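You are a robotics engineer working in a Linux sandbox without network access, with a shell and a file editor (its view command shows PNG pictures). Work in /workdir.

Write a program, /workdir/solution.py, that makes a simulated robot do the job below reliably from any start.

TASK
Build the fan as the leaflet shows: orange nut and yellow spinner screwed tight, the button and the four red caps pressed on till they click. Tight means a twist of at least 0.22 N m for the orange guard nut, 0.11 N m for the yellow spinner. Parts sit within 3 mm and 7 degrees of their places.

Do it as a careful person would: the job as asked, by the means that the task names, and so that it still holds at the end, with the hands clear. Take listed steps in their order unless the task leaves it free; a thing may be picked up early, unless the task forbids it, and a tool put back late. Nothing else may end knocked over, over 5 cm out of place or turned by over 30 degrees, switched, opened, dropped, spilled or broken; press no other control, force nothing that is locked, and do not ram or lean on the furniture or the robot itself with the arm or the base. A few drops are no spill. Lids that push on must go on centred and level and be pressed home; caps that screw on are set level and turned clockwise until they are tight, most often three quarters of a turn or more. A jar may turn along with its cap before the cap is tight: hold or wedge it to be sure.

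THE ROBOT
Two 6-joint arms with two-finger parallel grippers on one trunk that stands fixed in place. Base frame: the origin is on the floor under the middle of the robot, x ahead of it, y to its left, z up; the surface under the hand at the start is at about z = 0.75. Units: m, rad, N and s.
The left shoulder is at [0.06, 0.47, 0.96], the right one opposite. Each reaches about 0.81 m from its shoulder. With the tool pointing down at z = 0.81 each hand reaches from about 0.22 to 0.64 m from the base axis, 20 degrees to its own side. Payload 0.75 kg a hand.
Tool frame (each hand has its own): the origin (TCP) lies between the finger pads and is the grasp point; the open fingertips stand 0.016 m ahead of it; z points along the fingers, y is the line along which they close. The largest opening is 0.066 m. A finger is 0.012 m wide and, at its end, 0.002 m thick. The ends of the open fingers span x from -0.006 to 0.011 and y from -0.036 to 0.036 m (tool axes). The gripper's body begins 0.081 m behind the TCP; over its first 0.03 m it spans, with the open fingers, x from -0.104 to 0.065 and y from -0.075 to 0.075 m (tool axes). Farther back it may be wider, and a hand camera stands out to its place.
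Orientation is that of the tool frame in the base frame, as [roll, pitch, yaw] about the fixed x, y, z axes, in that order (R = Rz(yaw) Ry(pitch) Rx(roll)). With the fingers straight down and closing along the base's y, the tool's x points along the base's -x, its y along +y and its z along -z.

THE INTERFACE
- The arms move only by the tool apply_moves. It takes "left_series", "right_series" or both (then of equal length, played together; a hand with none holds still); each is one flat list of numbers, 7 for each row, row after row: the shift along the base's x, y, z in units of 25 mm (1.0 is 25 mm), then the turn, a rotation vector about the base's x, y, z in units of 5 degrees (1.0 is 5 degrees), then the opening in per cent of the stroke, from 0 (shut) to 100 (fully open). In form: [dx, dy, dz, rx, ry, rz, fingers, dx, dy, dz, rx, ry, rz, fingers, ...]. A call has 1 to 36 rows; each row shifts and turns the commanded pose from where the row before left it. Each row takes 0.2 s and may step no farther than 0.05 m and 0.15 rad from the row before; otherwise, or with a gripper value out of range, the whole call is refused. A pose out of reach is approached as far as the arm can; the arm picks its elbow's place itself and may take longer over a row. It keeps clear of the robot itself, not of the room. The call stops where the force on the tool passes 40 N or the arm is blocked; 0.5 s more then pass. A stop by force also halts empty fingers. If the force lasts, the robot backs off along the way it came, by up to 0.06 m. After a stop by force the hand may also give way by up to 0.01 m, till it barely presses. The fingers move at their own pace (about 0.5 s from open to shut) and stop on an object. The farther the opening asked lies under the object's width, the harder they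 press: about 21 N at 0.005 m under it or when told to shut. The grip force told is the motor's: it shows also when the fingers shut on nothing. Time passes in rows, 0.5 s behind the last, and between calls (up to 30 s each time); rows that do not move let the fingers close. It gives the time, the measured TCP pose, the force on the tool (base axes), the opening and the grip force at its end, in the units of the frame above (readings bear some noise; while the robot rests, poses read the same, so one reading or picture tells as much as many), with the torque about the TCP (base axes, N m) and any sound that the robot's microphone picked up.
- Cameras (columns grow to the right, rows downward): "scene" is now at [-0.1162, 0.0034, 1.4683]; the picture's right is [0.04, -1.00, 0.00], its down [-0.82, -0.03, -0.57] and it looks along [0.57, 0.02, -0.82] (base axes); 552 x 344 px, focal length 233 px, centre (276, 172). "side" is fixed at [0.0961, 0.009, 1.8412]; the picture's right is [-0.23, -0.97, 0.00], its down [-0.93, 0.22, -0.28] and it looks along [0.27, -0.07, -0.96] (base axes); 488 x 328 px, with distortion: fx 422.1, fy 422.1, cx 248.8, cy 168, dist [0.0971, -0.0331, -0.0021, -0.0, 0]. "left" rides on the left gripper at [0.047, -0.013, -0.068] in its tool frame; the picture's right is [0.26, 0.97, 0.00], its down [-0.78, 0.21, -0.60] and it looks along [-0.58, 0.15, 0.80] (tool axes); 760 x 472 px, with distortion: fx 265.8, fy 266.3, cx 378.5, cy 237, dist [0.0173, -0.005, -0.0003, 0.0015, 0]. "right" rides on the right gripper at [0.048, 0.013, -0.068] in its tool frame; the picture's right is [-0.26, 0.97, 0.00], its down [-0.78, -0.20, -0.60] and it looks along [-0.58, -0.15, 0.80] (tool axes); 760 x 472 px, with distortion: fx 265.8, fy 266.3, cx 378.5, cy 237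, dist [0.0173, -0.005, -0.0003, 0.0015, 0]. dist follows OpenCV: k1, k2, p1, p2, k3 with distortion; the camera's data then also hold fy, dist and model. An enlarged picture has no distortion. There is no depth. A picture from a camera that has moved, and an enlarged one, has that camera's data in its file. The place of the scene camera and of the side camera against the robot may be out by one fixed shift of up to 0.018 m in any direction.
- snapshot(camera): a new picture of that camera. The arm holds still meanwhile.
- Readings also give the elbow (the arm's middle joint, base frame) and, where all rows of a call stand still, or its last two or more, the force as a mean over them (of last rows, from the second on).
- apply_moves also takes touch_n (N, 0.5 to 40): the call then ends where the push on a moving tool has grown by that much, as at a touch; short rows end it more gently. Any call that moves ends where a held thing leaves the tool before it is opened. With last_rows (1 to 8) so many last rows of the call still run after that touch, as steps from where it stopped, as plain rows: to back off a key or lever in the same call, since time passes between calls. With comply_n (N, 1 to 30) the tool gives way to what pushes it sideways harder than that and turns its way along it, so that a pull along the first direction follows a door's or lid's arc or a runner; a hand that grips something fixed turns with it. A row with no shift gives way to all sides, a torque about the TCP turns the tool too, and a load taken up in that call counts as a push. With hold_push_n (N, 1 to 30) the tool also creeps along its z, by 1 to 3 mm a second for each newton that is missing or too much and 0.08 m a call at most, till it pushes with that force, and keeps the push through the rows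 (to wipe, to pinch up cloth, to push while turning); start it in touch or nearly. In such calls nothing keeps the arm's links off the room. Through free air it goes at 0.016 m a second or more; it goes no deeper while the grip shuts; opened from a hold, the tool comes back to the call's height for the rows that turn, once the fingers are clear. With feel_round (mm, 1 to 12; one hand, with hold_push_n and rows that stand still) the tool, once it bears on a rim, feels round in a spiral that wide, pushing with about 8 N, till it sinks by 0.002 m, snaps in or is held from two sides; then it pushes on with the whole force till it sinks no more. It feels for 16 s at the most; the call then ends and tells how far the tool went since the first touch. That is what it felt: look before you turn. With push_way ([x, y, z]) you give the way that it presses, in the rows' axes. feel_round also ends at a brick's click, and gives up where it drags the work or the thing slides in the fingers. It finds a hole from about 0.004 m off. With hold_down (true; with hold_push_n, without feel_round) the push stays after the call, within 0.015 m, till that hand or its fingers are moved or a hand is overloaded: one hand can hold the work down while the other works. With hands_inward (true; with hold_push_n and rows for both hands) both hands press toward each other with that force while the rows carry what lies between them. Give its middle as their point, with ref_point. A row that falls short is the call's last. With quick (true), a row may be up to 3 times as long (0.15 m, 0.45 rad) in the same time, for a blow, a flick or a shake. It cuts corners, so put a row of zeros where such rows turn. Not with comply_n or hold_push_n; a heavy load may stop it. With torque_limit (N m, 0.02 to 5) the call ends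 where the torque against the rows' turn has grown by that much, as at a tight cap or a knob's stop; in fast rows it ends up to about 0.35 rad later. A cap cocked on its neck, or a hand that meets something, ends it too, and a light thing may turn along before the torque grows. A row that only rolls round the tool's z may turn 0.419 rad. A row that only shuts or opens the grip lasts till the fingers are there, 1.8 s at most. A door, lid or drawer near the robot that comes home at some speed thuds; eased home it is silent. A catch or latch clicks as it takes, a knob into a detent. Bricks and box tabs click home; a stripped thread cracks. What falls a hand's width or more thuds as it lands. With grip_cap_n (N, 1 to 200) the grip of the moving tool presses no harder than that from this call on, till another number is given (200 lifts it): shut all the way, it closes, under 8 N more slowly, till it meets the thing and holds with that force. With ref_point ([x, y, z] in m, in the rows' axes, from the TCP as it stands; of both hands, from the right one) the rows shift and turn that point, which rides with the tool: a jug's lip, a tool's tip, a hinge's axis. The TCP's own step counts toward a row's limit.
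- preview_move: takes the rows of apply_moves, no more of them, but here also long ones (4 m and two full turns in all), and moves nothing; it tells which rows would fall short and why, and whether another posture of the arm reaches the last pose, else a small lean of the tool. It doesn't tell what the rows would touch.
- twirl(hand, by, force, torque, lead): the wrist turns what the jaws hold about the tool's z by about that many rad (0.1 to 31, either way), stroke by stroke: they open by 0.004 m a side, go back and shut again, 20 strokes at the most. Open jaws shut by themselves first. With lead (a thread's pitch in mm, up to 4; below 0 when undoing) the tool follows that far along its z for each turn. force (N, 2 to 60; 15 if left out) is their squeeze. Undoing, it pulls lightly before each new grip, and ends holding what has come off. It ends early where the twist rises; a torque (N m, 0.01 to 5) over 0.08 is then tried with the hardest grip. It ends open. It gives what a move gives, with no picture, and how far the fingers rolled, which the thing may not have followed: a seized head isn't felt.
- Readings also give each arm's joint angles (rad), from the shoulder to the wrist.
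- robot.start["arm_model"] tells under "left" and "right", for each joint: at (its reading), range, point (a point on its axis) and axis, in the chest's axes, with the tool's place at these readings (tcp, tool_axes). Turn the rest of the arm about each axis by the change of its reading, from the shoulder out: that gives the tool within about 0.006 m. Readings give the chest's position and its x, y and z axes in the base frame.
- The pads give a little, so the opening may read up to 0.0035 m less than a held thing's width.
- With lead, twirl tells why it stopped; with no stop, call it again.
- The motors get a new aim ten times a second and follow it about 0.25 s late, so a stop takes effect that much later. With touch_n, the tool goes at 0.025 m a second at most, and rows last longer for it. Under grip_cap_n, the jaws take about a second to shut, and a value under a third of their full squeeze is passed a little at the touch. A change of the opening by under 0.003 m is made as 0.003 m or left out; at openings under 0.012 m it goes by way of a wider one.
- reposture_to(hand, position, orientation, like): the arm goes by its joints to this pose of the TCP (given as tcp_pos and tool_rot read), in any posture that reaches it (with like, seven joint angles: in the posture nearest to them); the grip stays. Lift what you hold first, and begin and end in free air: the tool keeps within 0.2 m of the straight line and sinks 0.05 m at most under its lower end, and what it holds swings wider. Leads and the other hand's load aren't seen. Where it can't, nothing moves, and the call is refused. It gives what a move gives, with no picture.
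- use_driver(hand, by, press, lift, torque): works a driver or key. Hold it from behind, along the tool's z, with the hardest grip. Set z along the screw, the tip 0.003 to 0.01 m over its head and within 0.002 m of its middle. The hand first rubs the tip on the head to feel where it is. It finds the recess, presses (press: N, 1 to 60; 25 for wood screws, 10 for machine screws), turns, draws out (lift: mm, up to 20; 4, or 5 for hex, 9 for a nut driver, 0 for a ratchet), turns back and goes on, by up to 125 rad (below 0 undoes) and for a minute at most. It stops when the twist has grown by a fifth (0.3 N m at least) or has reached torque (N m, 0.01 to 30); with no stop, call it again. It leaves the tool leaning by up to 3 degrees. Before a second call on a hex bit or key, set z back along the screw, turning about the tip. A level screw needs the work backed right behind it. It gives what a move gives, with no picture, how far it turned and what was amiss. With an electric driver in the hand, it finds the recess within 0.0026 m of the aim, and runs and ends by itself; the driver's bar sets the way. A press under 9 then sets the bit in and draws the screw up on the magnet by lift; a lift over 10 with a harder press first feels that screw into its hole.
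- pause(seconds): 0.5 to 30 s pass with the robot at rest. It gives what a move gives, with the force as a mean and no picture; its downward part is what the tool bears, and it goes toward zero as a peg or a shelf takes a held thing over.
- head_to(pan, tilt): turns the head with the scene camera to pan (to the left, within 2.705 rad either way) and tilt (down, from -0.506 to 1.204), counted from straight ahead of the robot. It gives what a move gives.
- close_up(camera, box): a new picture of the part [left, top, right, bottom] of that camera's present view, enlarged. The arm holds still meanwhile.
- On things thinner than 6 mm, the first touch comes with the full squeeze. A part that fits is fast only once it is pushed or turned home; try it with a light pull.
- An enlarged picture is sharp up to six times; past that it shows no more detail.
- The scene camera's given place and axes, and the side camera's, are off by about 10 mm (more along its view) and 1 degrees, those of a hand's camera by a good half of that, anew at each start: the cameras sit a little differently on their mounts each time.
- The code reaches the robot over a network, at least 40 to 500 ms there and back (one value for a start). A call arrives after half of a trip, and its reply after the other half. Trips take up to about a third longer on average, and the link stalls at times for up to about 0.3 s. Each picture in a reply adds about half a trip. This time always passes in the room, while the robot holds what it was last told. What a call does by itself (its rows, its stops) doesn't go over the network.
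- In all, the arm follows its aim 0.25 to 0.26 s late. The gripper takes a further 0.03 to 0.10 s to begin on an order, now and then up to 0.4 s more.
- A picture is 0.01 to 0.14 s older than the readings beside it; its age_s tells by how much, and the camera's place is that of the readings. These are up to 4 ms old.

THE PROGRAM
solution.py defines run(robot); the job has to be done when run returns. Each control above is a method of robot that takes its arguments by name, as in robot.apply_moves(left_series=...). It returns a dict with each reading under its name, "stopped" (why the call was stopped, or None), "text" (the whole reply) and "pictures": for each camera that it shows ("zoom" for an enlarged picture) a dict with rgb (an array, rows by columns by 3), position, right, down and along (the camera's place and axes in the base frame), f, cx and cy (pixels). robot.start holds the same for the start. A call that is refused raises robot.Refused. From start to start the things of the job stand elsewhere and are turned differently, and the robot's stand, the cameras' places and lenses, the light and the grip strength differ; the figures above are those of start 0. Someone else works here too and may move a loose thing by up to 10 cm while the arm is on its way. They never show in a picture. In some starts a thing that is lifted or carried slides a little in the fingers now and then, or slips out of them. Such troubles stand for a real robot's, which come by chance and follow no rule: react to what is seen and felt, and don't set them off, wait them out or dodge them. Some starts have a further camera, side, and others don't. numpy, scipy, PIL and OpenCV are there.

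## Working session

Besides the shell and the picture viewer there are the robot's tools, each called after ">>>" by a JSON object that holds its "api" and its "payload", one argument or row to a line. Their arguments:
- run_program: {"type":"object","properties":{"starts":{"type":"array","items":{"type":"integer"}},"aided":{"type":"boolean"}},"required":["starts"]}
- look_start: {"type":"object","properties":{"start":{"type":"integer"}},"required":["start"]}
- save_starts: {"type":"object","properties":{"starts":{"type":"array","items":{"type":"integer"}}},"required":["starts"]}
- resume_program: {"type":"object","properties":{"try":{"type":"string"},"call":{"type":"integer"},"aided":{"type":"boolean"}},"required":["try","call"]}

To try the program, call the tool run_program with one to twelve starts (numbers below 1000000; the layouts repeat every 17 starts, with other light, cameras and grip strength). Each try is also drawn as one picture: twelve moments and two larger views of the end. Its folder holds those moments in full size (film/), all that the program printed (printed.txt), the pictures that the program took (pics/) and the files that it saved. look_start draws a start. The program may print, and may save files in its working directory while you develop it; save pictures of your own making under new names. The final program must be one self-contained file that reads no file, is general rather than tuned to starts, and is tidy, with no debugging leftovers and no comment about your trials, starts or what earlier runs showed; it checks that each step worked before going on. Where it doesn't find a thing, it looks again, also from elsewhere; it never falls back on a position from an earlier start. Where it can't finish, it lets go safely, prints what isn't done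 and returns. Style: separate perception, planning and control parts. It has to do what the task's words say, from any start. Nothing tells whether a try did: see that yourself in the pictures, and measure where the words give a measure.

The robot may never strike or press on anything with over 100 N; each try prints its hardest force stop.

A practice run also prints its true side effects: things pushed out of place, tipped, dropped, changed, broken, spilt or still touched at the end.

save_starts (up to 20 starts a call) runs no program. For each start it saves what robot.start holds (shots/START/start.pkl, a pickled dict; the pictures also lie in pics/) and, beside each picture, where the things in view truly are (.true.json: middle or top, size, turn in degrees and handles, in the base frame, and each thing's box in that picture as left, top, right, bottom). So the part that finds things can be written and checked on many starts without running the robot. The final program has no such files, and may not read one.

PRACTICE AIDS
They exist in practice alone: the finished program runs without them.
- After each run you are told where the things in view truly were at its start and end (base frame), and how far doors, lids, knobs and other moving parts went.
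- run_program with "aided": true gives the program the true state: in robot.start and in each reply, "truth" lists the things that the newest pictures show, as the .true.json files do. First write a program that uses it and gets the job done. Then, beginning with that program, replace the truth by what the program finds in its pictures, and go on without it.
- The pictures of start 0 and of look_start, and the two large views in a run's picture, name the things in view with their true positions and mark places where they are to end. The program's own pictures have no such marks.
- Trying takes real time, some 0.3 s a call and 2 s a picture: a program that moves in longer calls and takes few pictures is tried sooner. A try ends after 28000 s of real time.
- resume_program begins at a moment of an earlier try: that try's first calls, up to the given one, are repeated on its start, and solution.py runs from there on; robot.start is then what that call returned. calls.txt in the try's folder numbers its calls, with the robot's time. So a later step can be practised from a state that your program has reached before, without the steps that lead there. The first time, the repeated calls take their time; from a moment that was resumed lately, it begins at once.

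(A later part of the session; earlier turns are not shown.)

>>> {"api": "run_program", "payload": {
  "starts": [12,13,14,15,16,17,18,19,20,21,22,23],
  "aided": true
}}

```text
start 12: the program ran to its end; ended at 1186 s after 912 calls; force stops 0; side effects: none; picture: runs/060_start12/film.png
truly, at the start (base frame, m): fan foot with motor middle [0.537, 0.164, 0.835], turned -90.0 degrees; rear guard middle [0.5, 0.46, 0.785], turned -90.0 degrees; blue propeller middle [0.37, 0.315, 0.771], turned -90.0 degrees; front guard middle [0.548, -0.225, 0.784], turned 32.0 degrees; black push button middle [0.298, -0.019, 0.766], turned 140.0 degrees; orange guard nut middle [0.544, -0.009, 0.764], turned -71.0 degrees; yellow spinner middle [0.358, 0.002, 0.768], turned 33.0 degrees; red guard cap middle [0.34, 0.091, 0.766], turned -11.0 degrees; red guard cap middle [0.302, -0.165, 0.766], turned -111.0 degrees; red guard cap middle [0.322, -0.228, 0.766], turned 70.0 degrees; red guard cap middle [0.369, -0.103, 0.766], turned 162.0 degrees; fan parts board middle [0.445, 0.16, 0.754], turned -90.0 degrees
truly, at the end (base frame, m): fan foot with motor middle [0.335, 0.084, 0.835], turned -57.0 degrees; rear guard middle [0.361, 0.099, 0.88], turned -147.0 degrees; blue propeller middle [0.361, 0.099, 0.888], turned -130.0 degrees; front guard middle [0.36, 0.099, 0.922], turned 123.0 degrees; black push button middle [0.277, 0.044, 0.788], turned 33.0 degrees; orange guard nut middle [0.361, 0.099, 0.862], turned 10.0 degrees; yellow spinner middle [0.361, 0.099, 0.913], turned 0.0 degrees; red guard cap middle [0.458, 0.079, 0.908], turned 49.0 degrees; red guard cap middle [0.381, 0.196, 0.908], turned -160.0 degrees; red guard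 cap middle [0.264, 0.12, 0.908], turned -134.0 degrees; red guard cap middle [0.341, 0.002, 0.908], turned -151.0 degrees; clothes peg jaw middle [0.5, -0.529, 0.86], turned to -0.0 degrees (shut 0.0, open 18.0); clothes peg middle [0.511, -0.529, 0.86], turned -89.0 degrees; clothes peg middle [0.499, -0.618, 0.86], turned -85.0 degrees; clothes peg jaw middle [0.538, -0.529, 0.86], turned to -0.0 degrees (shut 0.0, open 18.0); clothes peg middle [0.549, -0.529, 0.86], turned -92.0 degrees
truly, parts that move: tumble dryer water tank slides from 0 (shut) to 200 (open) mm: 0 at the start, 0 to 0 on the way, 0 at the end; clothes peg jaw turns from 0 (shut) to 18 (open) degrees: -0 at the start, -0 to -0 on the way, -0 at the end; clothes peg jaw turns from 0 (shut) to 18 (open) degrees: -0 at the start, -0 to -0 on the way, -0 at the end; clothes peg jaw turns from 0 (shut) to 18 (open) degrees: -0 at the start, -0 to -0 on the way, -0 at the end; clothes peg jaw turns from 0 (shut) to 18 (open) degrees: -0 at the start, -0 to -0 on the way, -0 at the end; clothes peg jaw turns from 0 (shut) to 18 (open) degrees: -0 at the start, -0 to -0 on the way, -0 at the end; clothes peg jaw turns from 0 (shut) to 18 (open) degrees: -0 at the start, -0 to -0 on the way, -0 at the end
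912 The fan is built.
calls 912 cpu 132 wall 1386

start 13: the program ran to its end; ended at 1156 s after 882 calls; force stops 0; side effects: none; picture: runs/060_start13/film.png
truly, at the start (base frame, m): fan foot with motor middle [0.455, 0.161, 0.835], turned -90.0 degrees; rear guard middle [0.5, 0.46, 0.785], turned -90.0 degrees; blue propeller middle [0.37, 0.315, 0.771], turned -90.0 degrees; front guard middle [0.52, -0.147, 0.785], turned 100.0 degrees; black push button middle [0.301, -0.046, 0.766], turned 148.0 degrees; orange guard nut middle [0.558, 0.009, 0.764], turned 4.0 degrees; yellow spinner middle [0.298, 0.194, 0.768], turned 65.0 degrees; red guard cap middle [0.431, -0.013, 0.766], turned 4.0 degrees; red guard cap middle [0.379, -0.075, 0.766], turned -42.0 degrees; red guard cap middle [0.365, -0.186, 0.766], turned -137.0 degrees; red guard cap middle [0.333, -0.271, 0.759], turned -74.0 degrees; fan parts board middle [0.445, 0.16, 0.754], turned -90.0 degrees
truly, at the end (base frame, m): fan foot with motor middle [0.338, -0.03, 0.834], turned -104.0 degrees; rear guard middle [0.365, -0.037, 0.879], turned 166.0 degrees; blue propeller middle [0.365, -0.038, 0.888], turned -21.0 degrees; front guard middle [0.365, -0.037, 0.922], turned -14.0 degrees; black push button middle [0.27, -0.014, 0.786], turned -11.0 degrees; orange guard nut middle [0.366, -0.038, 0.862], turned 26.0 degrees; yellow spinner middle [0.365, -0.038, 0.913], turned 151.0 degrees; red guard cap middle [0.449, 0.014, 0.908], turned 35.0 degrees; red guard cap middle [0.314, 0.047, 0.906], turned -26.0 degrees; red guard cap middle [0.416, -0.122, 0.908], turned -120.0 degrees; red guard cap middle [0.28, -0.088, 0.906], turned -53.0 degrees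; clothes peg jaw middle [0.5, -0.529, 0.86], turned to -0.0 degrees (shut 0.0, open 18.0); clothes peg middle [0.511, -0.529, 0.86], turned -89.0 degrees; clothes peg middle [0.499, -0.618, 0.86], turned -85.0 degrees; clothes peg jaw middle [0.539, -0.529, 0.86], turned to -0.0 degrees (shut 0.0, open 18.0); clothes peg middle [0.549, -0.529, 0.86], turned -92.0 degrees
truly, parts that move: clothes peg jaw turns from 0 (shut) to 18 (open) degrees: -0 at the start, -0 to -0 on the way, -0 at the end; clothes peg jaw turns from 0 (shut) to 18 (open) degrees: -0 at the start, -0 to -0 on the way, -0 at the end; clothes peg jaw turns from 0 (shut) to 18 (open) degrees: -0 at the start, -0 to -0 on the way, -0 at the end; clothes peg jaw turns from 0 (shut) to 18 (open) degrees: -0 at the start, -0 to -0 on the way, -0 at the end; tumble dryer water tank slides from 0 (shut) to 200 (open) mm: 0 at the start, 0 to 0 on the way, 0 at the end
666 Setback: the right hand finds no free way.
882 The fan is built.
calls 882 cpu 142 wall 1302

start 14: the program ran to its end; ended at 1363 s after 759 calls; force stops 0; side effects: none; picture: runs/060_start14/film.png
truly, at the start (base frame, m): fan foot with motor middle [0.456, 0.111, 0.835], turned -90.0 degrees; rear guard middle [0.498, 0.49, 0.785], turned -170.0 degrees; blue propeller middle [0.453, 0.288, 0.771], turned -164.0 degrees; front guard middle [0.534, -0.271, 0.784], turned -152.0 degrees; black push button middle [0.417, -0.074, 0.766], turned 16.0 degrees; orange guard nut middle [0.582, -0.105, 0.764], turned -153.0 degrees; yellow spinner middle [0.353, -0.067, 0.768], turned 25.0 degrees; red guard cap middle [0.299, -0.149, 0.766], turned 30.0 degrees; red guard cap middle [0.477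, -0.12, 0.766], turned -101.0 degrees; red guard cap middle [0.512, -0.111, 0.766], turned 90.0 degrees; red guard cap middle [0.329, -0.263, 0.766], turned -45.0 degrees; fan parts board middle [0.445, 0.11, 0.754], turned -90.0 degrees
truly, at the end (base frame, m): fan foot with motor middle [0.33, 0.098, 0.834], turned -110.0 degrees; rear guard middle [0.357, 0.087, 0.879], turned 160.0 degrees; blue propeller middle [0.357, 0.088, 0.888], turned 158.0 degrees; front guard middle [0.357, 0.088, 0.922], turned -20.0 degrees; black push button middle [0.264, 0.121, 0.786], turned 61.0 degrees; orange guard nut middle [0.357, 0.087, 0.862], turned -136.0 degrees; yellow spinner middle [0.356, 0.087, 0.913], turned -48.0 degrees; red guard cap middle [0.447, 0.129, 0.908], turned -12.0 degrees; red guard cap middle [0.398, -0.003, 0.908], turned -3.0 degrees; red guard cap middle [0.267, 0.046, 0.906], turned 86.0 degrees; red guard cap middle [0.316, 0.178, 0.906], turned -119.0 degrees; clothes peg jaw middle [0.5, -0.579, 0.86], turned to -0.0 degrees (shut 0.0, open 18.0); clothes peg middle [0.511, -0.579, 0.86], turned -89.0 degrees; clothes peg jaw middle [0.538, -0.579, 0.86], turned to -0.0 degrees (shut 0.0, open 18.0); clothes peg middle [0.549, -0.579, 0.86], turned -92.0 degrees; clothes peg jaw middle [0.532, -0.665, 0.86], turned to -0.0 degrees (shut 0.0, open 18.0)
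truly, parts that move: clothes peg jaw turns from 0 (shut) to 18 (open) degrees: -0 at the start, -0 to -0 on the way, -0 at the end; clothes peg jaw turns from 0 (shut) to 18 (open) degrees: -0 at the start, -0 to -0 on the way, -0 at the end; clothes peg jaw turns from 0 (shut) to 18 (open) degrees: -0 at the start, -0 to -0 on the way, -0 at the end; clothes peg jaw turns from 0 (shut) to 18 (open) degrees: -0 at the start, -0 to -0 on the way, -0 at the end; tumble dryer water tank slides from 0 (shut) to 200 (open) mm: 0 at the start, 0 to 0 on the way, 0 at the end; clothes peg jaw turns from 0 (shut) to 18 (open) degrees: -0 at the start, -0 to -0 on the way, -0 at the end; clothes peg jaw turns from 0 (shut) to 18 (open) degrees: -0 at the start, -0 to -0 on the way, -0 at the end; clothes peg jaw turns from 0 (shut) to 18 (open) degrees: -0 at the start, -0 to -0 on the way, -0 at the end
675 Setback: the cap is not where it was.
759 The fan is built.
calls 759 cpu 134 wall 1371

start 15: the program ran to its end; ended at 1180 s after 870 calls; force stops 1, the hardest at 41 N; side effects: none; picture: runs/060_start15/film.png
truly, at the start (base frame, m): fan foot with motor middle [0.456, 0.061, 0.835], turned -90.0 degrees; rear guard middle [0.5, 0.405, 0.785], turned 176.0 degrees; blue propeller middle [0.37, 0.215, 0.771], turned -90.0 degrees; front guard middle [0.53, -0.258, 0.785], turned 14.0 degrees; black push button middle [0.295, -0.254, 0.766], turned 145.0 degrees; orange guard nut middle [0.569, -0.093, 0.764], turned -20.0 degrees; yellow spinner middle [0.359, -0.057, 0.768], turned 53.0 degrees; red guard cap middle [0.292, 0.078, 0.766], turned 100.0 degrees; red guard cap middle [0.336, -0.349, 0.759], turned -91.0 degrees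; red guard cap middle [0.377, -0.197, 0.766], turned 92.0 degrees; red guard cap middle [0.376, -0.281, 0.766], turned -18.0 degrees; fan parts board middle [0.445, 0.06, 0.754], turned -90.0 degrees; desk fan leaflet middle [0.773, 0.111, 0.883], turned -104.0 degrees
truly, at the end (base frame, m): fan foot with motor middle [0.337, -0.047, 0.835], turned -70.0 degrees; rear guard middle [0.364, -0.038, 0.879], turned -159.0 degrees; blue propeller middle [0.364, -0.039, 0.888], turned 152.0 degrees; front guard middle [0.364, -0.039, 0.922], turned -69.0 degrees; black push button middle [0.272, -0.072, 0.786], turned 71.0 degrees; orange guard nut middle [0.364, -0.038, 0.862], turned 39.0 degrees; yellow spinner middle [0.364, -0.038, 0.913], turned 161.0 degrees; red guard cap middle [0.405, 0.052, 0.908], turned -119.0 degrees; red guard cap middle [0.454, -0.079, 0.908], turned 95.0 degrees; red guard cap middle [0.274, 0.002, 0.906], turned -46.0 degrees; red guard cap middle [0.323, -0.129, 0.906], turned 16.0 degrees; clothes peg jaw middle [0.5, -0.629, 0.86], turned to -0.0 degrees (shut 0.0, open 18.0); clothes peg middle [0.511, -0.629, 0.86], turned -89.0 degrees; clothes peg jaw middle [0.538, -0.629, 0.86], turned to -0.0 degrees (shut 0.0, open 18.0); clothes peg middle [0.549, -0.629, 0.86], turned -92.0 degrees; clothes peg jaw middle [0.488, -0.719, 0.86], turned to -0.0 degrees (shut 0.0, open 18.0)
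truly, parts that move: clothes peg jaw turns from 0 (shut) to 18 (open) degrees: -0 at the start, -0 to -0 on the way, -0 at the end; clothes peg jaw turns from 0 (shut) to 18 (open) degrees: -0 at the start, -0 to -0 on the way, -0 at the end; clothes peg jaw turns from 0 (shut) to 18 (open) degrees: -0 at the start, -0 to -0 on the way, -0 at the end; clothes peg jaw turns from 0 (shut) to 18 (open) degrees: -0 at the start, -0 to -0 on the way, -0 at the end; clothes peg jaw turns from 0 (shut) to 18 (open) degrees: -0 at the start, -0 to -0 on the way, -0 at the end; clothes peg jaw turns from 0 (shut) to 18 (open) degrees: -0 at the start, -0 to -0 on the way, -0 at the end; tumble dryer water tank slides from 0 (shut) to 200 (open) mm: 0 at the start, 0 to 0 on the way, 0 at the end
736 Setback: the right arm stopped: stopped in row 1 (right hand): the force on the tool passed its limit at 41 N (the readings are from after the stop); the commanded pose is now the measured one.
870 The fan is built.
calls 870 cpu 123 wall 1309

start 16: the program ran to its end; ended at 1428 s after 870 calls; force stops 0; side effects: none; picture: runs/060_start16/film.png
truly, at the start (base frame, m): fan foot with motor middle [0.456, 0.011, 0.835], turned -90.0 degrees; rear guard middle [0.5, 0.31, 0.785], turned -90.0 degrees; blue propeller middle [0.37, 0.165, 0.771], turned -90.0 degrees; front guard middle [0.539, -0.327, 0.785], turned -7.0 degrees; black push button middle [0.328, -0.014, 0.766], turned 74.0 degrees; orange guard nut middle [0.607, -0.137, 0.763], turned 80.0 degrees; yellow spinner middle [0.35, -0.153, 0.768], turned 159.0 degrees; red guard cap middle [0.313, 0.028, 0.766], turned 91.0 degrees; red guard cap middle [0.387, -0.426, 0.759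], turned 113.0 degrees; red guard cap middle [0.376, -0.272, 0.766], turned -94.0 degrees; red guard cap middle [0.306, -0.22, 0.766], turned -36.0 degrees; fan parts board middle [0.445, 0.01, 0.754], turned -90.0 degrees; desk fan leaflet middle [0.753, -0.025, 0.883], turned -90.0 degrees
truly, at the end (base frame, m): fan foot with motor middle [0.33, -0.037, 0.834], turned -72.0 degrees; rear guard middle [0.358, -0.03, 0.879], turned -72.0 degrees; blue propeller middle [0.358, -0.03, 0.888], turned -42.0 degrees; front guard middle [0.357, -0.031, 0.922], turned 108.0 degrees; black push button middle [0.264, -0.06, 0.786], turned 108.0 degrees; orange guard nut middle [0.358, -0.03, 0.862], turned -86.0 degrees; yellow spinner middle [0.358, -0.03, 0.913], turned -73.0 degrees; red guard cap middle [0.403, 0.058, 0.908], turned 35.0 degrees; red guard cap middle [0.445, -0.076, 0.908], turned -107.0 degrees; red guard cap middle [0.312, -0.119, 0.906], turned -62.0 degrees; red guard cap middle [0.269, 0.015, 0.906], turned 113.0 degrees; clothes peg middle [0.511, -0.679, 0.86], turned -89.0 degrees; clothes peg jaw middle [0.538, -0.679, 0.86], turned to -0.0 degrees (shut 0.0, open 18.0); clothes peg middle [0.549, -0.679, 0.86], turned -92.0 degrees; clothes peg jaw middle [0.583, -0.68, 0.86], turned to -0.0 degrees (shut 0.0, open 18.0); clothes peg middle [0.593, -0.679, 0.86], turned -91.0 degrees
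truly, parts that move: clothes peg jaw turns from 0 (shut) to 18 (open) degrees: -0 at the start, -0 to -0 on the way, -0 at the end; clothes peg jaw turns from 0 (shut) to 18 (open) degrees: -0 at the start, -0 to -0 on the way, -0 at the end; clothes peg jaw turns from 0 (shut) to 18 (open) degrees: -0 at the start, -0 to -0 on the way, -0 at the end; clothes peg jaw turns from 0 (shut) to 18 (open) degrees: -0 at the start, -0 to -0 on the way, -0 at the end; tumble dryer water tank slides from 0 (shut) to 200 (open) mm: 0 at the start, 0 to 0 on the way, 0 at the end
192 Setback: the nut is not where it was.
870 The fan is built.
calls 870 cpu 148 wall 1435

start 17: the program ran to its end; ended at 1515 s after 902 calls; force stops 0; side effects: none; picture: runs/060_start17/film.png
truly, at the start (base frame, m): fan foot with motor middle [0.523, -0.029, 0.835], turned -69.0 degrees; rear guard middle [0.5, 0.31, 0.785], turned -90.0 degrees; blue propeller middle [0.37, 0.165, 0.771], turned -90.0 degrees; front guard middle [0.471, -0.379, 0.785], turned -17.0 degrees; black push button middle [0.455, -0.199, 0.766], turned 150.0 degrees; orange guard nut middle [0.57, -0.19, 0.764], turned 85.0 degrees; yellow spinner middle [0.291, -0.168, 0.768], turned 87.0 degrees; red guard cap middle [0.275, -0.148, 0.758], turned 86.0 degrees; red guard cap middle [0.311, -0.371, 0.766], turned 111.0 degrees; red guard cap middle [0.39, -0.234, 0.766], turned 35.0 degrees; red guard cap middle [0.314, -0.29, 0.766], turned 68.0 degrees; fan parts board middle [0.445, 0.01, 0.754], turned -90.0 degrees; clothes peg middle [0.511, -0.679, 0.86], turned -89.0 degrees; desk fan leaflet middle [0.766, 0.008, 0.883], turned -95.0 degrees; clothes peg jaw middle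 [0.538, -0.679, 0.86], turned to -0.0 degrees (shut 0.0, open 18.0); clothes peg middle [0.549, -0.679, 0.86], turned -92.0 degrees
truly, at the end (base frame, m): fan foot with motor middle [0.334, -0.091, 0.835], turned -68.0 degrees; rear guard middle [0.361, -0.082, 0.879], turned -68.0 degrees; blue propeller middle [0.361, -0.082, 0.888], turned -37.0 degrees; front guard middle [0.361, -0.083, 0.922], turned 22.0 degrees; black push button middle [0.269, -0.119, 0.786], turned -73.0 degrees; orange guard nut middle [0.361, -0.082, 0.862], turned 21.0 degrees; yellow spinner middle [0.36, -0.082, 0.913], turned -138.0 degrees; red guard cap middle [0.322, -0.173, 0.906], turned 71.0 degrees; red guard cap middle [0.4, 0.008, 0.908], turned -14.0 degrees; red guard cap middle [0.27, -0.043, 0.906], turned -105.0 degrees; red guard cap middle [0.452, -0.122, 0.908], turned 26.0 degrees; clothes peg jaw middle [0.5, -0.679, 0.86], turned to -0.0 degrees (shut 0.0, open 18.0); clothes peg middle [0.511, -0.679, 0.86], turned -89.0 degrees; clothes peg jaw middle [0.538, -0.679, 0.86], turned to -0.0 degrees (shut 0.0, open 18.0); clothes peg middle [0.549, -0.679, 0.86], turned -92.0 degrees; clothes peg jaw middle [0.488, -0.769, 0.86], turned to -0.0 degrees (shut 0.0, open 18.0)
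truly, parts that move: clothes peg jaw turns from 0 (shut) to 18 (open) degrees: -0 at the start, -0 to -0 on the way, -0 at the end; clothes peg jaw turns from 0 (shut) to 18 (open) degrees: -0 at the start, -0 to -0 on the way, -0 at the end; clothes peg jaw turns from 0 (shut) to 18 (open) degrees: -0 at the start, -0 to -0 on the way, -0 at the end; tumble dryer water tank slides from 0 (shut) to 200 (open) mm: 0 at the start, 0 to 0 on the way, 0 at the end; clothes peg jaw turns from 0 (shut) to 18 (open) degrees: -0 at the start, -0 to -0 on the way, -0 at the end; clothes peg jaw turns from 0 (shut) to 18 (open) degrees: -0 at the start, -0 to -0 on the way, -0 at the end; clothes peg jaw turns from 0 (shut) to 18 (open) degrees: -0 at the start, -0 to -0 on the way, -0 at the end; clothes peg jaw turns from 0 (shut) to 18 (open) degrees: -0 at the start, -0 to -0 on the way, -0 at the end
152 Setback: the cap is not where it was.
902 The fan is built.
calls 902 cpu 230 wall 1628

start 18: the program ran to its end; ended at 2118 s after 1425 calls; force stops 1, the hardest at 40 N; side effects: none; picture: runs/060_start18/film.png
truly, at the start (base frame, m): fan foot with motor middle [0.57, 0.133, 0.835], turned 93.0 degrees; rear guard middle [0.55, 0.46, 0.785], turned -90.0 degrees; blue propeller middle [0.42, 0.315, 0.771], turned -90.0 degrees; front guard middle [0.55, -0.14, 0.785], turned -90.0 degrees; black push button middle [0.343, 0.2, 0.766], turned 129.0 degrees; orange guard nut middle [0.585, 0.018, 0.764], turned 38.0 degrees; yellow spinner middle [0.343, -0.16, 0.768], turned -38.0 degrees; red guard cap middle [0.319, -0.048, 0.758], turned 94.0 degrees; red guard cap middle [0.474, -0.284, 0.759], turned 68.0 degrees; red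 guard cap middle [0.378, -0.098, 0.766], turned -32.0 degrees; red guard cap middle [0.418, -0.171, 0.766], turned -108.0 degrees; fan parts board middle [0.495, 0.16, 0.754], turned -90.0 degrees
truly, at the end (base frame, m): fan foot with motor middle [0.464, 0.083, 0.835], turned 144.0 degrees; rear guard middle [0.442, 0.06, 0.883], turned 38.0 degrees; blue propeller middle [0.446, 0.059, 0.888], turned 30.0 degrees; front guard middle [0.442, 0.061, 0.925], turned -52.0 degrees; black push button middle [0.505, 0.14, 0.788], turned -108.0 degrees; orange guard nut middle [0.445, 0.06, 0.865], turned 141.0 degrees; yellow spinner middle [0.445, 0.06, 0.913], turned 90.0 degrees; red guard cap middle [0.541, 0.048, 0.911], turned 172.0 degrees; red guard cap middle [0.344, 0.072, 0.91], turned -113.0 degrees; red guard cap middle [0.455, 0.158, 0.91], turned -124.0 degrees; red guard cap middle [0.43, -0.038, 0.911], turned -117.0 degrees; clothes peg jaw middle [0.55, -0.529, 0.86], turned to -0.0 degrees (shut 0.0, open 18.0); clothes peg middle [0.561, -0.529, 0.86], turned -89.0 degrees; clothes peg jaw middle [0.589, -0.529, 0.86], turned to -0.0 degrees (shut 0.0, open 18.0); clothes peg middle [0.599, -0.529, 0.86], turned -92.0 degrees; clothes peg jaw middle [0.582, -0.615, 0.86], turned to -0.0 degrees (shut 0.0, open 18.0)
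truly, parts that move: clothes peg jaw turns from 0 (shut) to 18 (open) degrees: -0 at the start, -0 to -0 on the way, -0 at the end; clothes peg jaw turns from 0 (shut) to 18 (open) degrees: -0 at the start, -0 to -0 on the way, -0 at the end; clothes peg jaw turns from 0 (shut) to 18 (open) degrees: -0 at the start, -0 to -0 on the way, -0 at the end; clothes peg jaw turns from 0 (shut) to 18 (open) degrees: -0 at the start, -0 to -0 on the way, -0 at the end; clothes peg jaw turns from 0 (shut) to 18 (open) degrees: -0 at the start, -0 to -0 on the way, -0 at the end; tumble dryer water tank slides from 0 (shut) to 200 (open) mm: 0 at the start, 0 to 0 on the way, 0 at the end; clothes peg jaw turns from 0 (shut) to 18 (open) degrees: -0 at the start, -0 to -0 on the way, -0 at the end
278 Setback: the right arm stopped: stopped in row 2 (right hand): the force on the tool passed its limit at 40 N (the readings are from after the stop); the commanded pose is now the measured one.
396 Setback: the fan is not where it was.
429 Setback: the fingers did not get round the nut.
525 Setback: the left arm stopped: stopped in row 4 (left hand): the held thing left the tool; the commanded pose is now the measured one.
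598 Setback: the propeller is not on its seat.
1086 Setback: the left arm stopped: stopped in row 3 (left hand): the arm was blocked (hand on something outside); the commanded pose is now the measured one.
1115 Setback: the left arm stopped: stopped in row 3 (left hand): the arm was blocked (hand on something outside); the commanded pose is now the measured one.
1425 The fan is built.
calls 1425 cpu 268 wall 1971

start 19: the program ran to its end; ended at 1432 s after 1093 calls; force stops 0; side effects: none; picture: runs/060_start19/film.png
truly, at the start (base frame, m): fan foot with motor middle [0.505, 0.162, 0.835], turned -90.0 degrees; rear guard middle [0.55, 0.46, 0.785], turned -90.0 degrees; blue propeller middle [0.42, 0.315, 0.771], turned -90.0 degrees; front guard middle [0.573, -0.183, 0.785], turned 72.0 degrees; black push button middle [0.328, -0.122, 0.762], turned -11.0 degrees; orange guard nut middle [0.554, -0.015, 0.764], turned 88.0 degrees; yellow spinner middle [0.451, -0.019, 0.768], turned 38.0 degrees; red guard cap middle [0.368, 0.051, 0.766], turned 97.0 degrees; red guard cap middle [0.354, -0.255, 0.759], turned -13.0 degrees; red guard cap middle [0.422, -0.144, 0.766], turned 178.0 degrees; red guard cap middle [0.428, -0.237, 0.766], turned -65.0 degrees; fan parts board middle [0.495, 0.16, 0.754], turned -90.0 degrees
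truly, at the end (base frame, m): fan foot with motor middle [0.39, -0.031, 0.834], turned -93.0 degrees; rear guard middle [0.418, -0.033, 0.879], turned -94.0 degrees; blue propeller middle [0.418, -0.033, 0.888], turned -106.0 degrees; front guard middle [0.417, -0.034, 0.922], turned 86.0 degrees; black push button middle [0.32, -0.029, 0.786], turned 110.0 degrees; orange guard nut middle [0.418, -0.033, 0.862], turned 121.0 degrees; yellow spinner middle [0.418, -0.033, 0.913], turned 33.0 degrees; red guard cap middle [0.493, 0.032, 0.909], turned -47.0 degrees; red guard cap middle [0.483, -0.108, 0.908], turned 150.0 degrees; red guard cap middle [0.353, 0.041, 0.906], turned -159.0 degrees; red guard cap middle [0.343, -0.098, 0.906], turned -36.0 degrees; clothes peg jaw middle [0.55, -0.529, 0.86], turned to -0.0 degrees (shut 0.0, open 18.0); clothes peg middle [0.561, -0.529, 0.86], turned -89.0 degrees; clothes peg middle [0.549, -0.618, 0.86], turned -85.0 degrees; clothes peg jaw middle [0.589, -0.529, 0.86], turned to -0.0 degrees (shut 0.0, open 18.0); clothes peg middle [0.599, -0.529, 0.86], turned -92.0 degrees
truly, parts that move: clothes peg jaw turns from 0 (shut) to 18 (open) degrees: -0 at the start, -0 to -0 on the way, -0 at the end; clothes peg jaw turns from 0 (shut) to 18 (open) degrees: -0 at the start, -0 to -0 on the way, -0 at the end; tumble dryer water tank slides from 0 (shut) to 200 (open) mm: 0 at the start, 0 to 0 on the way, 0 at the end; clothes peg jaw turns from 0 (shut) to 18 (open) degrees: -0 at the start, -0 to -0 on the way, -0 at the end; clothes peg jaw turns from 0 (shut) to 18 (open) degrees: -0 at the start, -0 to -0 on the way, -0 at the end; clothes peg jaw turns from 0 (shut) to 18 (open) degrees: -0 at the start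, -0 to -0 on the way, -0 at the end; clothes peg jaw turns from 0 (shut) to 18 (open) degrees: -0 at the start, -0 to -0 on the way, -0 at the end; clothes peg jaw turns from 0 (shut) to 18 (open) degrees: -0 at the start, -0 to -0 on the way, -0 at the end
855 Setback: the fingers shut to 31 mm on the spinner.
1093 The fan is built.
calls 1093 cpu 180 wall 1588

start 20: the program ran to its end; ended at 1209 s after 904 calls; force stops 0; side effects: none; picture: runs/060_start20/film.png
truly, at the start (base frame, m): fan foot with motor middle [0.504, 0.065, 0.835], turned -90.0 degrees; rear guard middle [0.548, 0.363, 0.785], turned -90.0 degrees; blue propeller middle [0.418, 0.218, 0.771], turned -90.0 degrees; front guard middle [0.572, -0.278, 0.785], turned 94.0 degrees; black push button middle [0.355, 0.096, 0.766], turned -53.0 degrees; orange guard nut middle [0.626, -0.086, 0.764], turned -125.0 degrees; yellow spinner middle [0.375, -0.058, 0.768], turned -64.0 degrees; red guard cap middle [0.329, -0.35, 0.759], turned -158.0 degrees; red guard cap middle [0.355, -0.191, 0.766], turned -153.0 degrees; red guard cap middle [0.441, -0.319, 0.766], turned 178.0 degrees; red guard cap middle [0.398, -0.313, 0.766], turned 8.0 degrees; fan parts board middle [0.494, 0.063, 0.754], turned -90.0 degrees
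truly, at the end (base frame, m): fan foot with motor middle [0.376, -0.035, 0.834], turned -109.0 degrees; rear guard middle [0.403, -0.046, 0.879], turned 161.0 degrees; blue propeller middle [0.403, -0.045, 0.888], turned -39.0 degrees; front guard middle [0.402, -0.045, 0.922], turned 161.0 degrees; black push button middle [0.31, -0.014, 0.786], turned -126.0 degrees; orange guard nut middle [0.403, -0.046, 0.862], turned 159.0 degrees; yellow spinner middle [0.402, -0.046, 0.913], turned -50.0 degrees; red guard cap middle [0.491, -0.002, 0.908], turned 36.0 degrees; red guard cap middle [0.359, 0.043, 0.906], turned -118.0 degrees; red guard cap middle [0.313, -0.089, 0.906], turned -169.0 degrees; red guard cap middle [0.446, -0.134, 0.908], turned 104.0 degrees; clothes peg jaw middle [0.55, -0.629, 0.86], turned to -0.0 degrees (shut 0.0, open 18.0); clothes peg middle [0.561, -0.629, 0.86], turned -89.0 degrees; clothes peg jaw middle [0.588, -0.629, 0.86], turned to -0.0 degrees (shut 0.0, open 18.0); clothes peg middle [0.599, -0.629, 0.86], turned -92.0 degrees; clothes peg jaw middle [0.582, -0.715, 0.86], turned to -0.0 degrees (shut 0.0, open 18.0)
truly, parts that move: clothes peg jaw turns from 0 (shut) to 18 (open) degrees: -0 at the start, -0 to -0 on the way, -0 at the end; clothes peg jaw turns from 0 (shut) to 18 (open) degrees: -0 at the start, -0 to -0 on the way, -0 at the end; clothes peg jaw turns from 0 (shut) to 18 (open) degrees: -0 at the start, -0 to -0 on the way, -0 at the end; clothes peg jaw turns from 0 (shut) to 18 (open) degrees: -0 at the start, -0 to -0 on the way, -0 at the end; clothes peg jaw turns from 0 (shut) to 18 (open) degrees: -0 at the start, -0 to -0 on the way, -0 at the end; tumble dryer water tank slides from 0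 (shut) to 200 (open) mm: 0 at the start, 0 to 0 on the way, 0 at the end
244 Setback: the rear guard is not on its seat.
904 The fan is built.
calls 904 cpu 127 wall 1284

start 21: the program ran to its end; ended at 1227 s after 922 calls; force stops 0; side effects: none; picture: runs/060_start21/film.png
truly, at the start (base frame, m): fan foot with motor middle [0.537, 0.087, 0.835], turned 96.0 degrees; rear guard middle [0.496, 0.5, 0.785], turned -175.0 degrees; blue propeller middle [0.37, 0.265, 0.771], turned -90.0 degrees; front guard middle [0.51, -0.21, 0.785], turned 144.0 degrees; black push button middle [0.282, -0.082, 0.763], turned 0.0 degrees; orange guard nut middle [0.543, -0.03, 0.764], turned -18.0 degrees; yellow spinner middle [0.306, 0.034, 0.768], turned 176.0 degrees; red guard cap middle [0.359, 0.158, 0.766], turned -150.0 degrees; red guard cap middle [0.306, -0.304, 0.758], turned -12.0 degrees; red guard cap middle [0.324, -0.145, 0.766], turned -147.0 degrees; red guard cap middle [0.35, -0.323, 0.759], turned -161.0 degrees; fan parts board middle [0.445, 0.11, 0.754], turned -90.0 degrees
truly, at the end (base frame, m): fan foot with motor middle [0.408, 0.066, 0.835], turned 60.0 degrees; rear guard middle [0.383, 0.082, 0.88], turned 150.0 degrees; blue propeller middle [0.383, 0.082, 0.888], turned -139.0 degrees; front guard middle [0.382, 0.082, 0.922], turned -120.0 degrees; black push button middle [0.469, 0.031, 0.788], turned -114.0 degrees; orange guard nut middle [0.383, 0.082, 0.862], turned -149.0 degrees; yellow spinner middle [0.383, 0.082, 0.913], turned 166.0 degrees; red guard cap middle [0.478, 0.107, 0.908], turned 28.0 degrees; red guard cap middle [0.408, -0.014, 0.908], turned 159.0 degrees; red guard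 cap middle [0.357, 0.178, 0.908], turned -157.0 degrees; red guard cap middle [0.287, 0.057, 0.908], turned 20.0 degrees; clothes peg jaw middle [0.5, -0.579, 0.86], turned to -0.0 degrees (shut 0.0, open 18.0); clothes peg middle [0.511, -0.579, 0.86], turned -89.0 degrees; clothes peg jaw middle [0.488, -0.669, 0.86], turned to -0.0 degrees (shut 0.0, open 18.0); clothes peg jaw middle [0.538, -0.579, 0.86], turned to -0.0 degrees (shut 0.0, open 18.0); clothes peg middle [0.499, -0.668, 0.86], turned -85.0 degrees
truly, parts that move: clothes peg jaw turns from 0 (shut) to 18 (open) degrees: -0 at the start, -0 to -0 on the way, -0 at the end; clothes peg jaw turns from 0 (shut) to 18 (open) degrees: -0 at the start, -0 to -0 on the way, -0 at the end; clothes peg jaw turns from 0 (shut) to 18 (open) degrees: -0 at the start, -0 to -0 on the way, -0 at the end; clothes peg jaw turns from 0 (shut) to 18 (open) degrees: -0 at the start, -0 to -0 on the way, -0 at the end; clothes peg jaw turns from 0 (shut) to 18 (open) degrees: -0 at the start, -0 to -0 on the way, -0 at the end; tumble dryer water tank slides from 0 (shut) to 200 (open) mm: 0 at the start, 0 to 0 on the way, 0 at the end; clothes peg jaw turns from 0 (shut) to 18 (open) degrees: -0 at the start, -0 to -0 on the way, -0 at the end
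178 Setback: the fingers shut to 32 mm on the foot.
341 Setback: the nut does not show in the hand.
922 The fan is built.
calls 922 cpu 214 wall 1534

start 22: the program ran to its end; ended at 1730 s after 985 calls; force stops 0; side effects: none; picture: runs/060_start22/film.png
truly, at the start (base frame, m): fan foot with motor middle [0.53, 0.045, 0.835], turned -88.0 degrees; rear guard middle [0.6, 0.36, 0.785], turned -90.0 degrees; blue propeller middle [0.47, 0.215, 0.771], turned -90.0 degrees; front guard middle [0.6, -0.24, 0.785], turned -90.0 degrees; black push button middle [0.412, -0.086, 0.766], turned 163.0 degrees; orange guard nut middle [0.67, -0.108, 0.764], turned 105.0 degrees; yellow spinner middle [0.572, -0.115, 0.768], turned -73.0 degrees; red guard cap middle [0.396, -0.299, 0.766], turned 127.0 degrees; red guard cap middle [0.439, -0.306, 0.766], turned 59.0 degrees; red guard cap middle [0.486, -0.261, 0.766], turned -147.0 degrees; red guard cap middle [0.474, -0.204, 0.766], turned 80.0 degrees; fan parts board middle [0.545, 0.06, 0.754], turned -90.0 degrees
truly, at the end (base frame, m): fan foot with motor middle [0.437, -0.08, 0.835], turned -112.0 degrees; rear guard middle [0.464, -0.093, 0.879], turned 158.0 degrees; blue propeller middle [0.463, -0.092, 0.888], turned 161.0 degrees; front guard middle [0.463, -0.093, 0.922], turned -22.0 degrees; black push button middle [0.372, -0.056, 0.786], turned 120.0 degrees; orange guard nut middle [0.464, -0.092, 0.862], turned 105.0 degrees; yellow spinner middle [0.463, -0.092, 0.913], turned 23.0 degrees; red guard cap middle [0.503, -0.184, 0.908], turned -132.0 degrees; red guard cap middle [0.372, -0.132, 0.906], turned 67.0 degrees; red guard cap middle [0.554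, -0.054, 0.908], turned 128.0 degrees; red guard cap middle [0.424, -0.002, 0.906], turned 98.0 degrees; clothes peg middle [0.611, -0.629, 0.86], turned -89.0 degrees; clothes peg jaw middle [0.638, -0.629, 0.86], turned to -0.0 degrees (shut 0.0, open 18.0); clothes peg middle [0.649, -0.629, 0.86], turned -92.0 degrees; clothes peg jaw middle [0.632, -0.715, 0.86], turned to -0.0 degrees (shut 0.0, open 18.0)
truly, parts that move: clothes peg jaw turns from 0 (shut) to 18 (open) degrees: -0 at the start, -0 to -0 on the way, -0 at the end; clothes peg jaw turns from 0 (shut) to 18 (open) degrees: -0 at the start, -0 to -0 on the way, -0 at the end; clothes peg jaw turns from 0 (shut) to 18 (open) degrees: -0 at the start, -0 to -0 on the way, -0 at the end; tumble dryer water tank slides from 0 (shut) to 200 (open) mm: 0 at the start, 0 to 0 on the way, 0 at the end; clothes peg jaw turns from 0 (shut) to 18 (open) degrees: -0 at the start, -0 to -0 on the way, -0 at the end
66 Setback: the button is not where it was.
985 The fan is built.
calls 985 cpu 135 wall 1516

start 23: the program ran to its end; ended at 1236 s after 769 calls; force stops 0; side effects: none; picture: runs/060_start23/film.png
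truly, at the start (base frame, m): fan foot with motor middle [0.456, -0.039, 0.835], turned -90.0 degrees; rear guard middle [0.544, 0.177, 0.785], turned 1.0 degrees; blue propeller middle [0.37, 0.115, 0.771], turned -90.0 degrees; front guard middle [0.473, -0.449, 0.785], turned -76.0 degrees; black push button middle [0.296, -0.074, 0.766], turned 90.0 degrees; orange guard nut middle [0.515, -0.185, 0.764], turned -90.0 degrees; yellow spinner middle [0.3, -0.12, 0.768], turned 160.0 degrees; red guard cap middle [0.302, -0.23, 0.766], turned -114.0 degrees; red guard cap middle [0.424, -0.306, 0.766], turned -49.0 degrees; red guard cap middle [0.306, -0.434, 0.766], turned 41.0 degrees; red guard cap middle [0.315, -0.476, 0.759], turned -70.0 degrees; fan parts board middle [0.445, -0.04, 0.754], turned -90.0 degrees
truly, at the end (base frame, m): fan foot with motor middle [0.322, -0.075, 0.834], turned -92.0 degrees; rear guard middle [0.35, -0.077, 0.879], turned -92.0 degrees; blue propeller middle [0.35, -0.078, 0.888], turned -46.0 degrees; front guard middle [0.349, -0.077, 0.922], turned -2.0 degrees; black push button middle [0.252, -0.074, 0.785], turned 147.0 degrees; orange guard nut middle [0.351, -0.078, 0.862], turned -81.0 degrees; yellow spinner middle [0.35, -0.078, 0.913], turned -121.0 degrees; red guard cap middle [0.282, -0.005, 0.906], turned 100.0 degrees; red guard cap middle [0.277, -0.145, 0.906], turned -33.0 degrees; red guard cap middle [0.417, -0.15, 0.909], turned -6.0 degrees; red guard cap middle [0.422, -0.01, 0.909], turned -167.0 degrees; clothes peg jaw middle [0.5, -0.729, 0.86], turned to -0.0 degrees (shut 0.0, open 18.0); clothes peg middle [0.511, -0.729, 0.86], turned -89.0 degrees; clothes peg jaw middle [0.538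, -0.729, 0.86], turned to -0.0 degrees (shut 0.0, open 18.0); clothes peg middle [0.549, -0.729, 0.86], turned -92.0 degrees; clothes peg jaw middle [0.583, -0.73, 0.86], turned to -0.0 degrees (shut 0.0, open 18.0)
truly, parts that move: clothes peg jaw turns from 0 (shut) to 18 (open) degrees: -0 at the start, -0 to -0 on the way, -0 at the end; clothes peg jaw turns from 0 (shut) to 18 (open) degrees: -0 at the start, -0 to -0 on the way, -0 at the end; clothes peg jaw turns from 0 (shut) to 18 (open) degrees: -0 at the start, -0 to -0 on the way, -0 at the end; tumble dryer water tank slides from 0 (shut) to 200 (open) mm: 0 at the start, 0 to 0 on the way, 0 at the end
769 The fan is built.
calls 769 cpu 120 wall 1279
```

```bash
cd /workdir; ls; wc -l src/*; ls dev; ls -d runs/060* 2>/dev/null | head -20
```

```text
dev
pics
runs
shots
solution.py
src
start0
tmp
   142 src/a_geometry.py
    73 src/b_mesh.py
   128 src/c_shapes.py
   115 src/d_kin.py
   118 src/d_world.py
   236 src/e_vision.py
   122 src/f_search.py
   253 src/f_track.py
    70 src/f_unseated.py
   131 src/g_calibration.py
   134 src/h_room.py
   297 src/i_holds.py
   167 src/j_station.py
   222 src/k_arm.py
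   175 src/l_crew.py
   329 src/m_skills.py
   133 src/n_job.py
  2845 total
aims.py
aims2.py
aims3.py
aims4.py
aims5.py
body.py
build.py
c1.py
c2.py
cal16.py
calls.py
ctl0.py
drift.py
drift2.py
e1.py
e10.py
e2.py
e3.py
e4.py
e5.py
e6.py
e7.py
e8.py
e9.py
foot2.py
fr.py
fr2.py
fr3.py
fr4.py
fr5.py
fr6.py
fr7.py
fr8.py
geo.py
geo1.py
geo2.py
geo3.py
geo4.py
geo5.py
geo6.py
h0.py
h0x.py
kin1.py
kin_old.py
lay.py
lib0.py
mk0.py
mont.py
nudges.py
off.py
p1.py
p10.py
p11.py
p12.py
p13.py
p14.py
p15.py
p16.py
p17.py
p2.py
p3.py
p4.py
p5.py
p6.py
p7.py
p8.py
p9.py
plan1.py
plot.py
q1.py
q2.py
rep.py
s1.py
strokes.py
sub.py
t1.py
t2.py
tight.py
tr.py
twist.py
txt.py
v1.py
v2.py
v3.py
view.py
wrap.py
x_body.py
x_feel.py
y1.py
y2.py
runs/060_start12
runs/060_start13
runs/060_start14
runs/060_start15
runs/060_start16
runs/060_start17
runs/060_start18
runs/060_start19
runs/060_start20
runs/060_start21
runs/060_start22
runs/060_start23
```

```bash
cd /workdir; cat src/n_job.py
```

```text
# ======================================================================================
# Control: the job
# ======================================================================================

MOST_ACTIONS = 70
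MOST_SETBACKS = 16


class Job(Hands):
    """Works through the leaflet, and picks up again after setbacks."""

    def __init__(self, robot):
        super().__init__(robot)
        self.station = None         # where the fan is to be built
        self.surveyed = False

    @property
    def undone(self):
        return [self.pending] * bool(self.pending) + (self.world.steps_left if self.world else STEPS)

    def next_transfer(self):
        world, kind = self.world, self.world.steps_left[0].kind
        if not any(part.kind is kind for part in world.loose):
            raise Setback(f"the {kind.name} is nowhere to be seen")
        if self.station is not None:
            if stands_at(world, self.station):
                self.station = world.foot.place
            plan = plan_next(self.chains, world, self.station)
            if plan.part:
                return plan
        self.station = plan_station(self.chains, world)
        plan = plan_next(self.chains, world, self.station)
        if not plan.part:
            raise Setback(f"no way is found to fit the {kind.name}")
        return plan

    def secure(self, step):
        """Looks at a part on its seat, and screws or presses it home if it is not there yet."""
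        height = self.height_on_seat(step)
        if height is None:
            self.pending = None
            raise Setback(f"the {step.kind.name} is not on its seat")
        if self.fastened > (height > 2.5 * MM):
            self.pending = None
        elif step.twist:
            self.screw_on(step)
        else:
            self.push_on(step)

    def act(self):
        """Does the next thing that is due."""
        if self.load:
            return self.put_back()
        if not self.surveyed:
            self.survey()
            self.surveyed = True
        if self.pending:
            return self.secure(self.pending)
        for part in self.world.loose:
            if part.kind in SMALL and tilt_of(part.place) > 6 * DEG and not part.inspected:
                return self.inspect(part)
        plan = self.next_transfer()
        if plan.part in self.world.fan:
            self.drag(plan)
        elif self.take(plan):
            if plan.step:
                self.bring_home(plan.step)
            else:
                self.set_down(plan.spot, plan.hold)

    def put_back(self):
        """Leaves the part in the hand on the board, or on whatever is under it if there is no way to the board."""
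        load = self.load
        self.surveyed = False
        plan = plan_unloading(load.arm.chain, self.world, load.plan)
        try:
            if plan.part:
                self.set_down(plan.spot, plan.hold)
        finally:
            if self.load:
                load.arm.push(2, MOST_ROWS * ROW_TIME)
                self.let_go(load.arm, FULL_OPENING)

    def recover(self):
        """Frees the hands from whatever they were at."""
        self.surveyed = False
        if self.load and not self.load.arm.holds(self.load.kind):
            self.load = None
        obstacles = Obstacles(self.world)
        for arm in self.arms.values():
            with contextlib.suppress(Setback):
                if self.load and arm is self.load.arm:
                    arm.ease()
                    self.lift_clear()
                elif obstacles.room(arm.chain, arm.tool, arm.opening) < 10 * MM:
                    self.let_go(arm, min(FULL_OPENING, arm.opening + 8 * MM))

    def work(self):
        setbacks = 0
        for _ in range(MOST_ACTIONS):
            if not self.undone or setbacks > MOST_SETBACKS:
                break
            try:
                self.act()
            except Setback as setback:
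                print(f"Setback: {setback}.")
                setbacks += 1
                self.recover()

    def finish(self):
        """Leaves nothing in the hands and takes them clear of the work."""
        with contextlib.suppress(Setback):
            if self.load:
                self.put_back()
        self.recover()
        for arm in self.arms.values():
            with contextlib.suppress(Setback):
                self.park(arm)


def run(robot):
    job = Job(robot)
    try:
        job.begin()
        job.work()
        job.finish()
    except Setback as setback:
        print(f"Stopped: {setback}.")
    if job.undone:
        print("Not done: " + ", ".join(step.kind.name for step in job.undone) + ".")
    else:
        print("The fan is built.")
```

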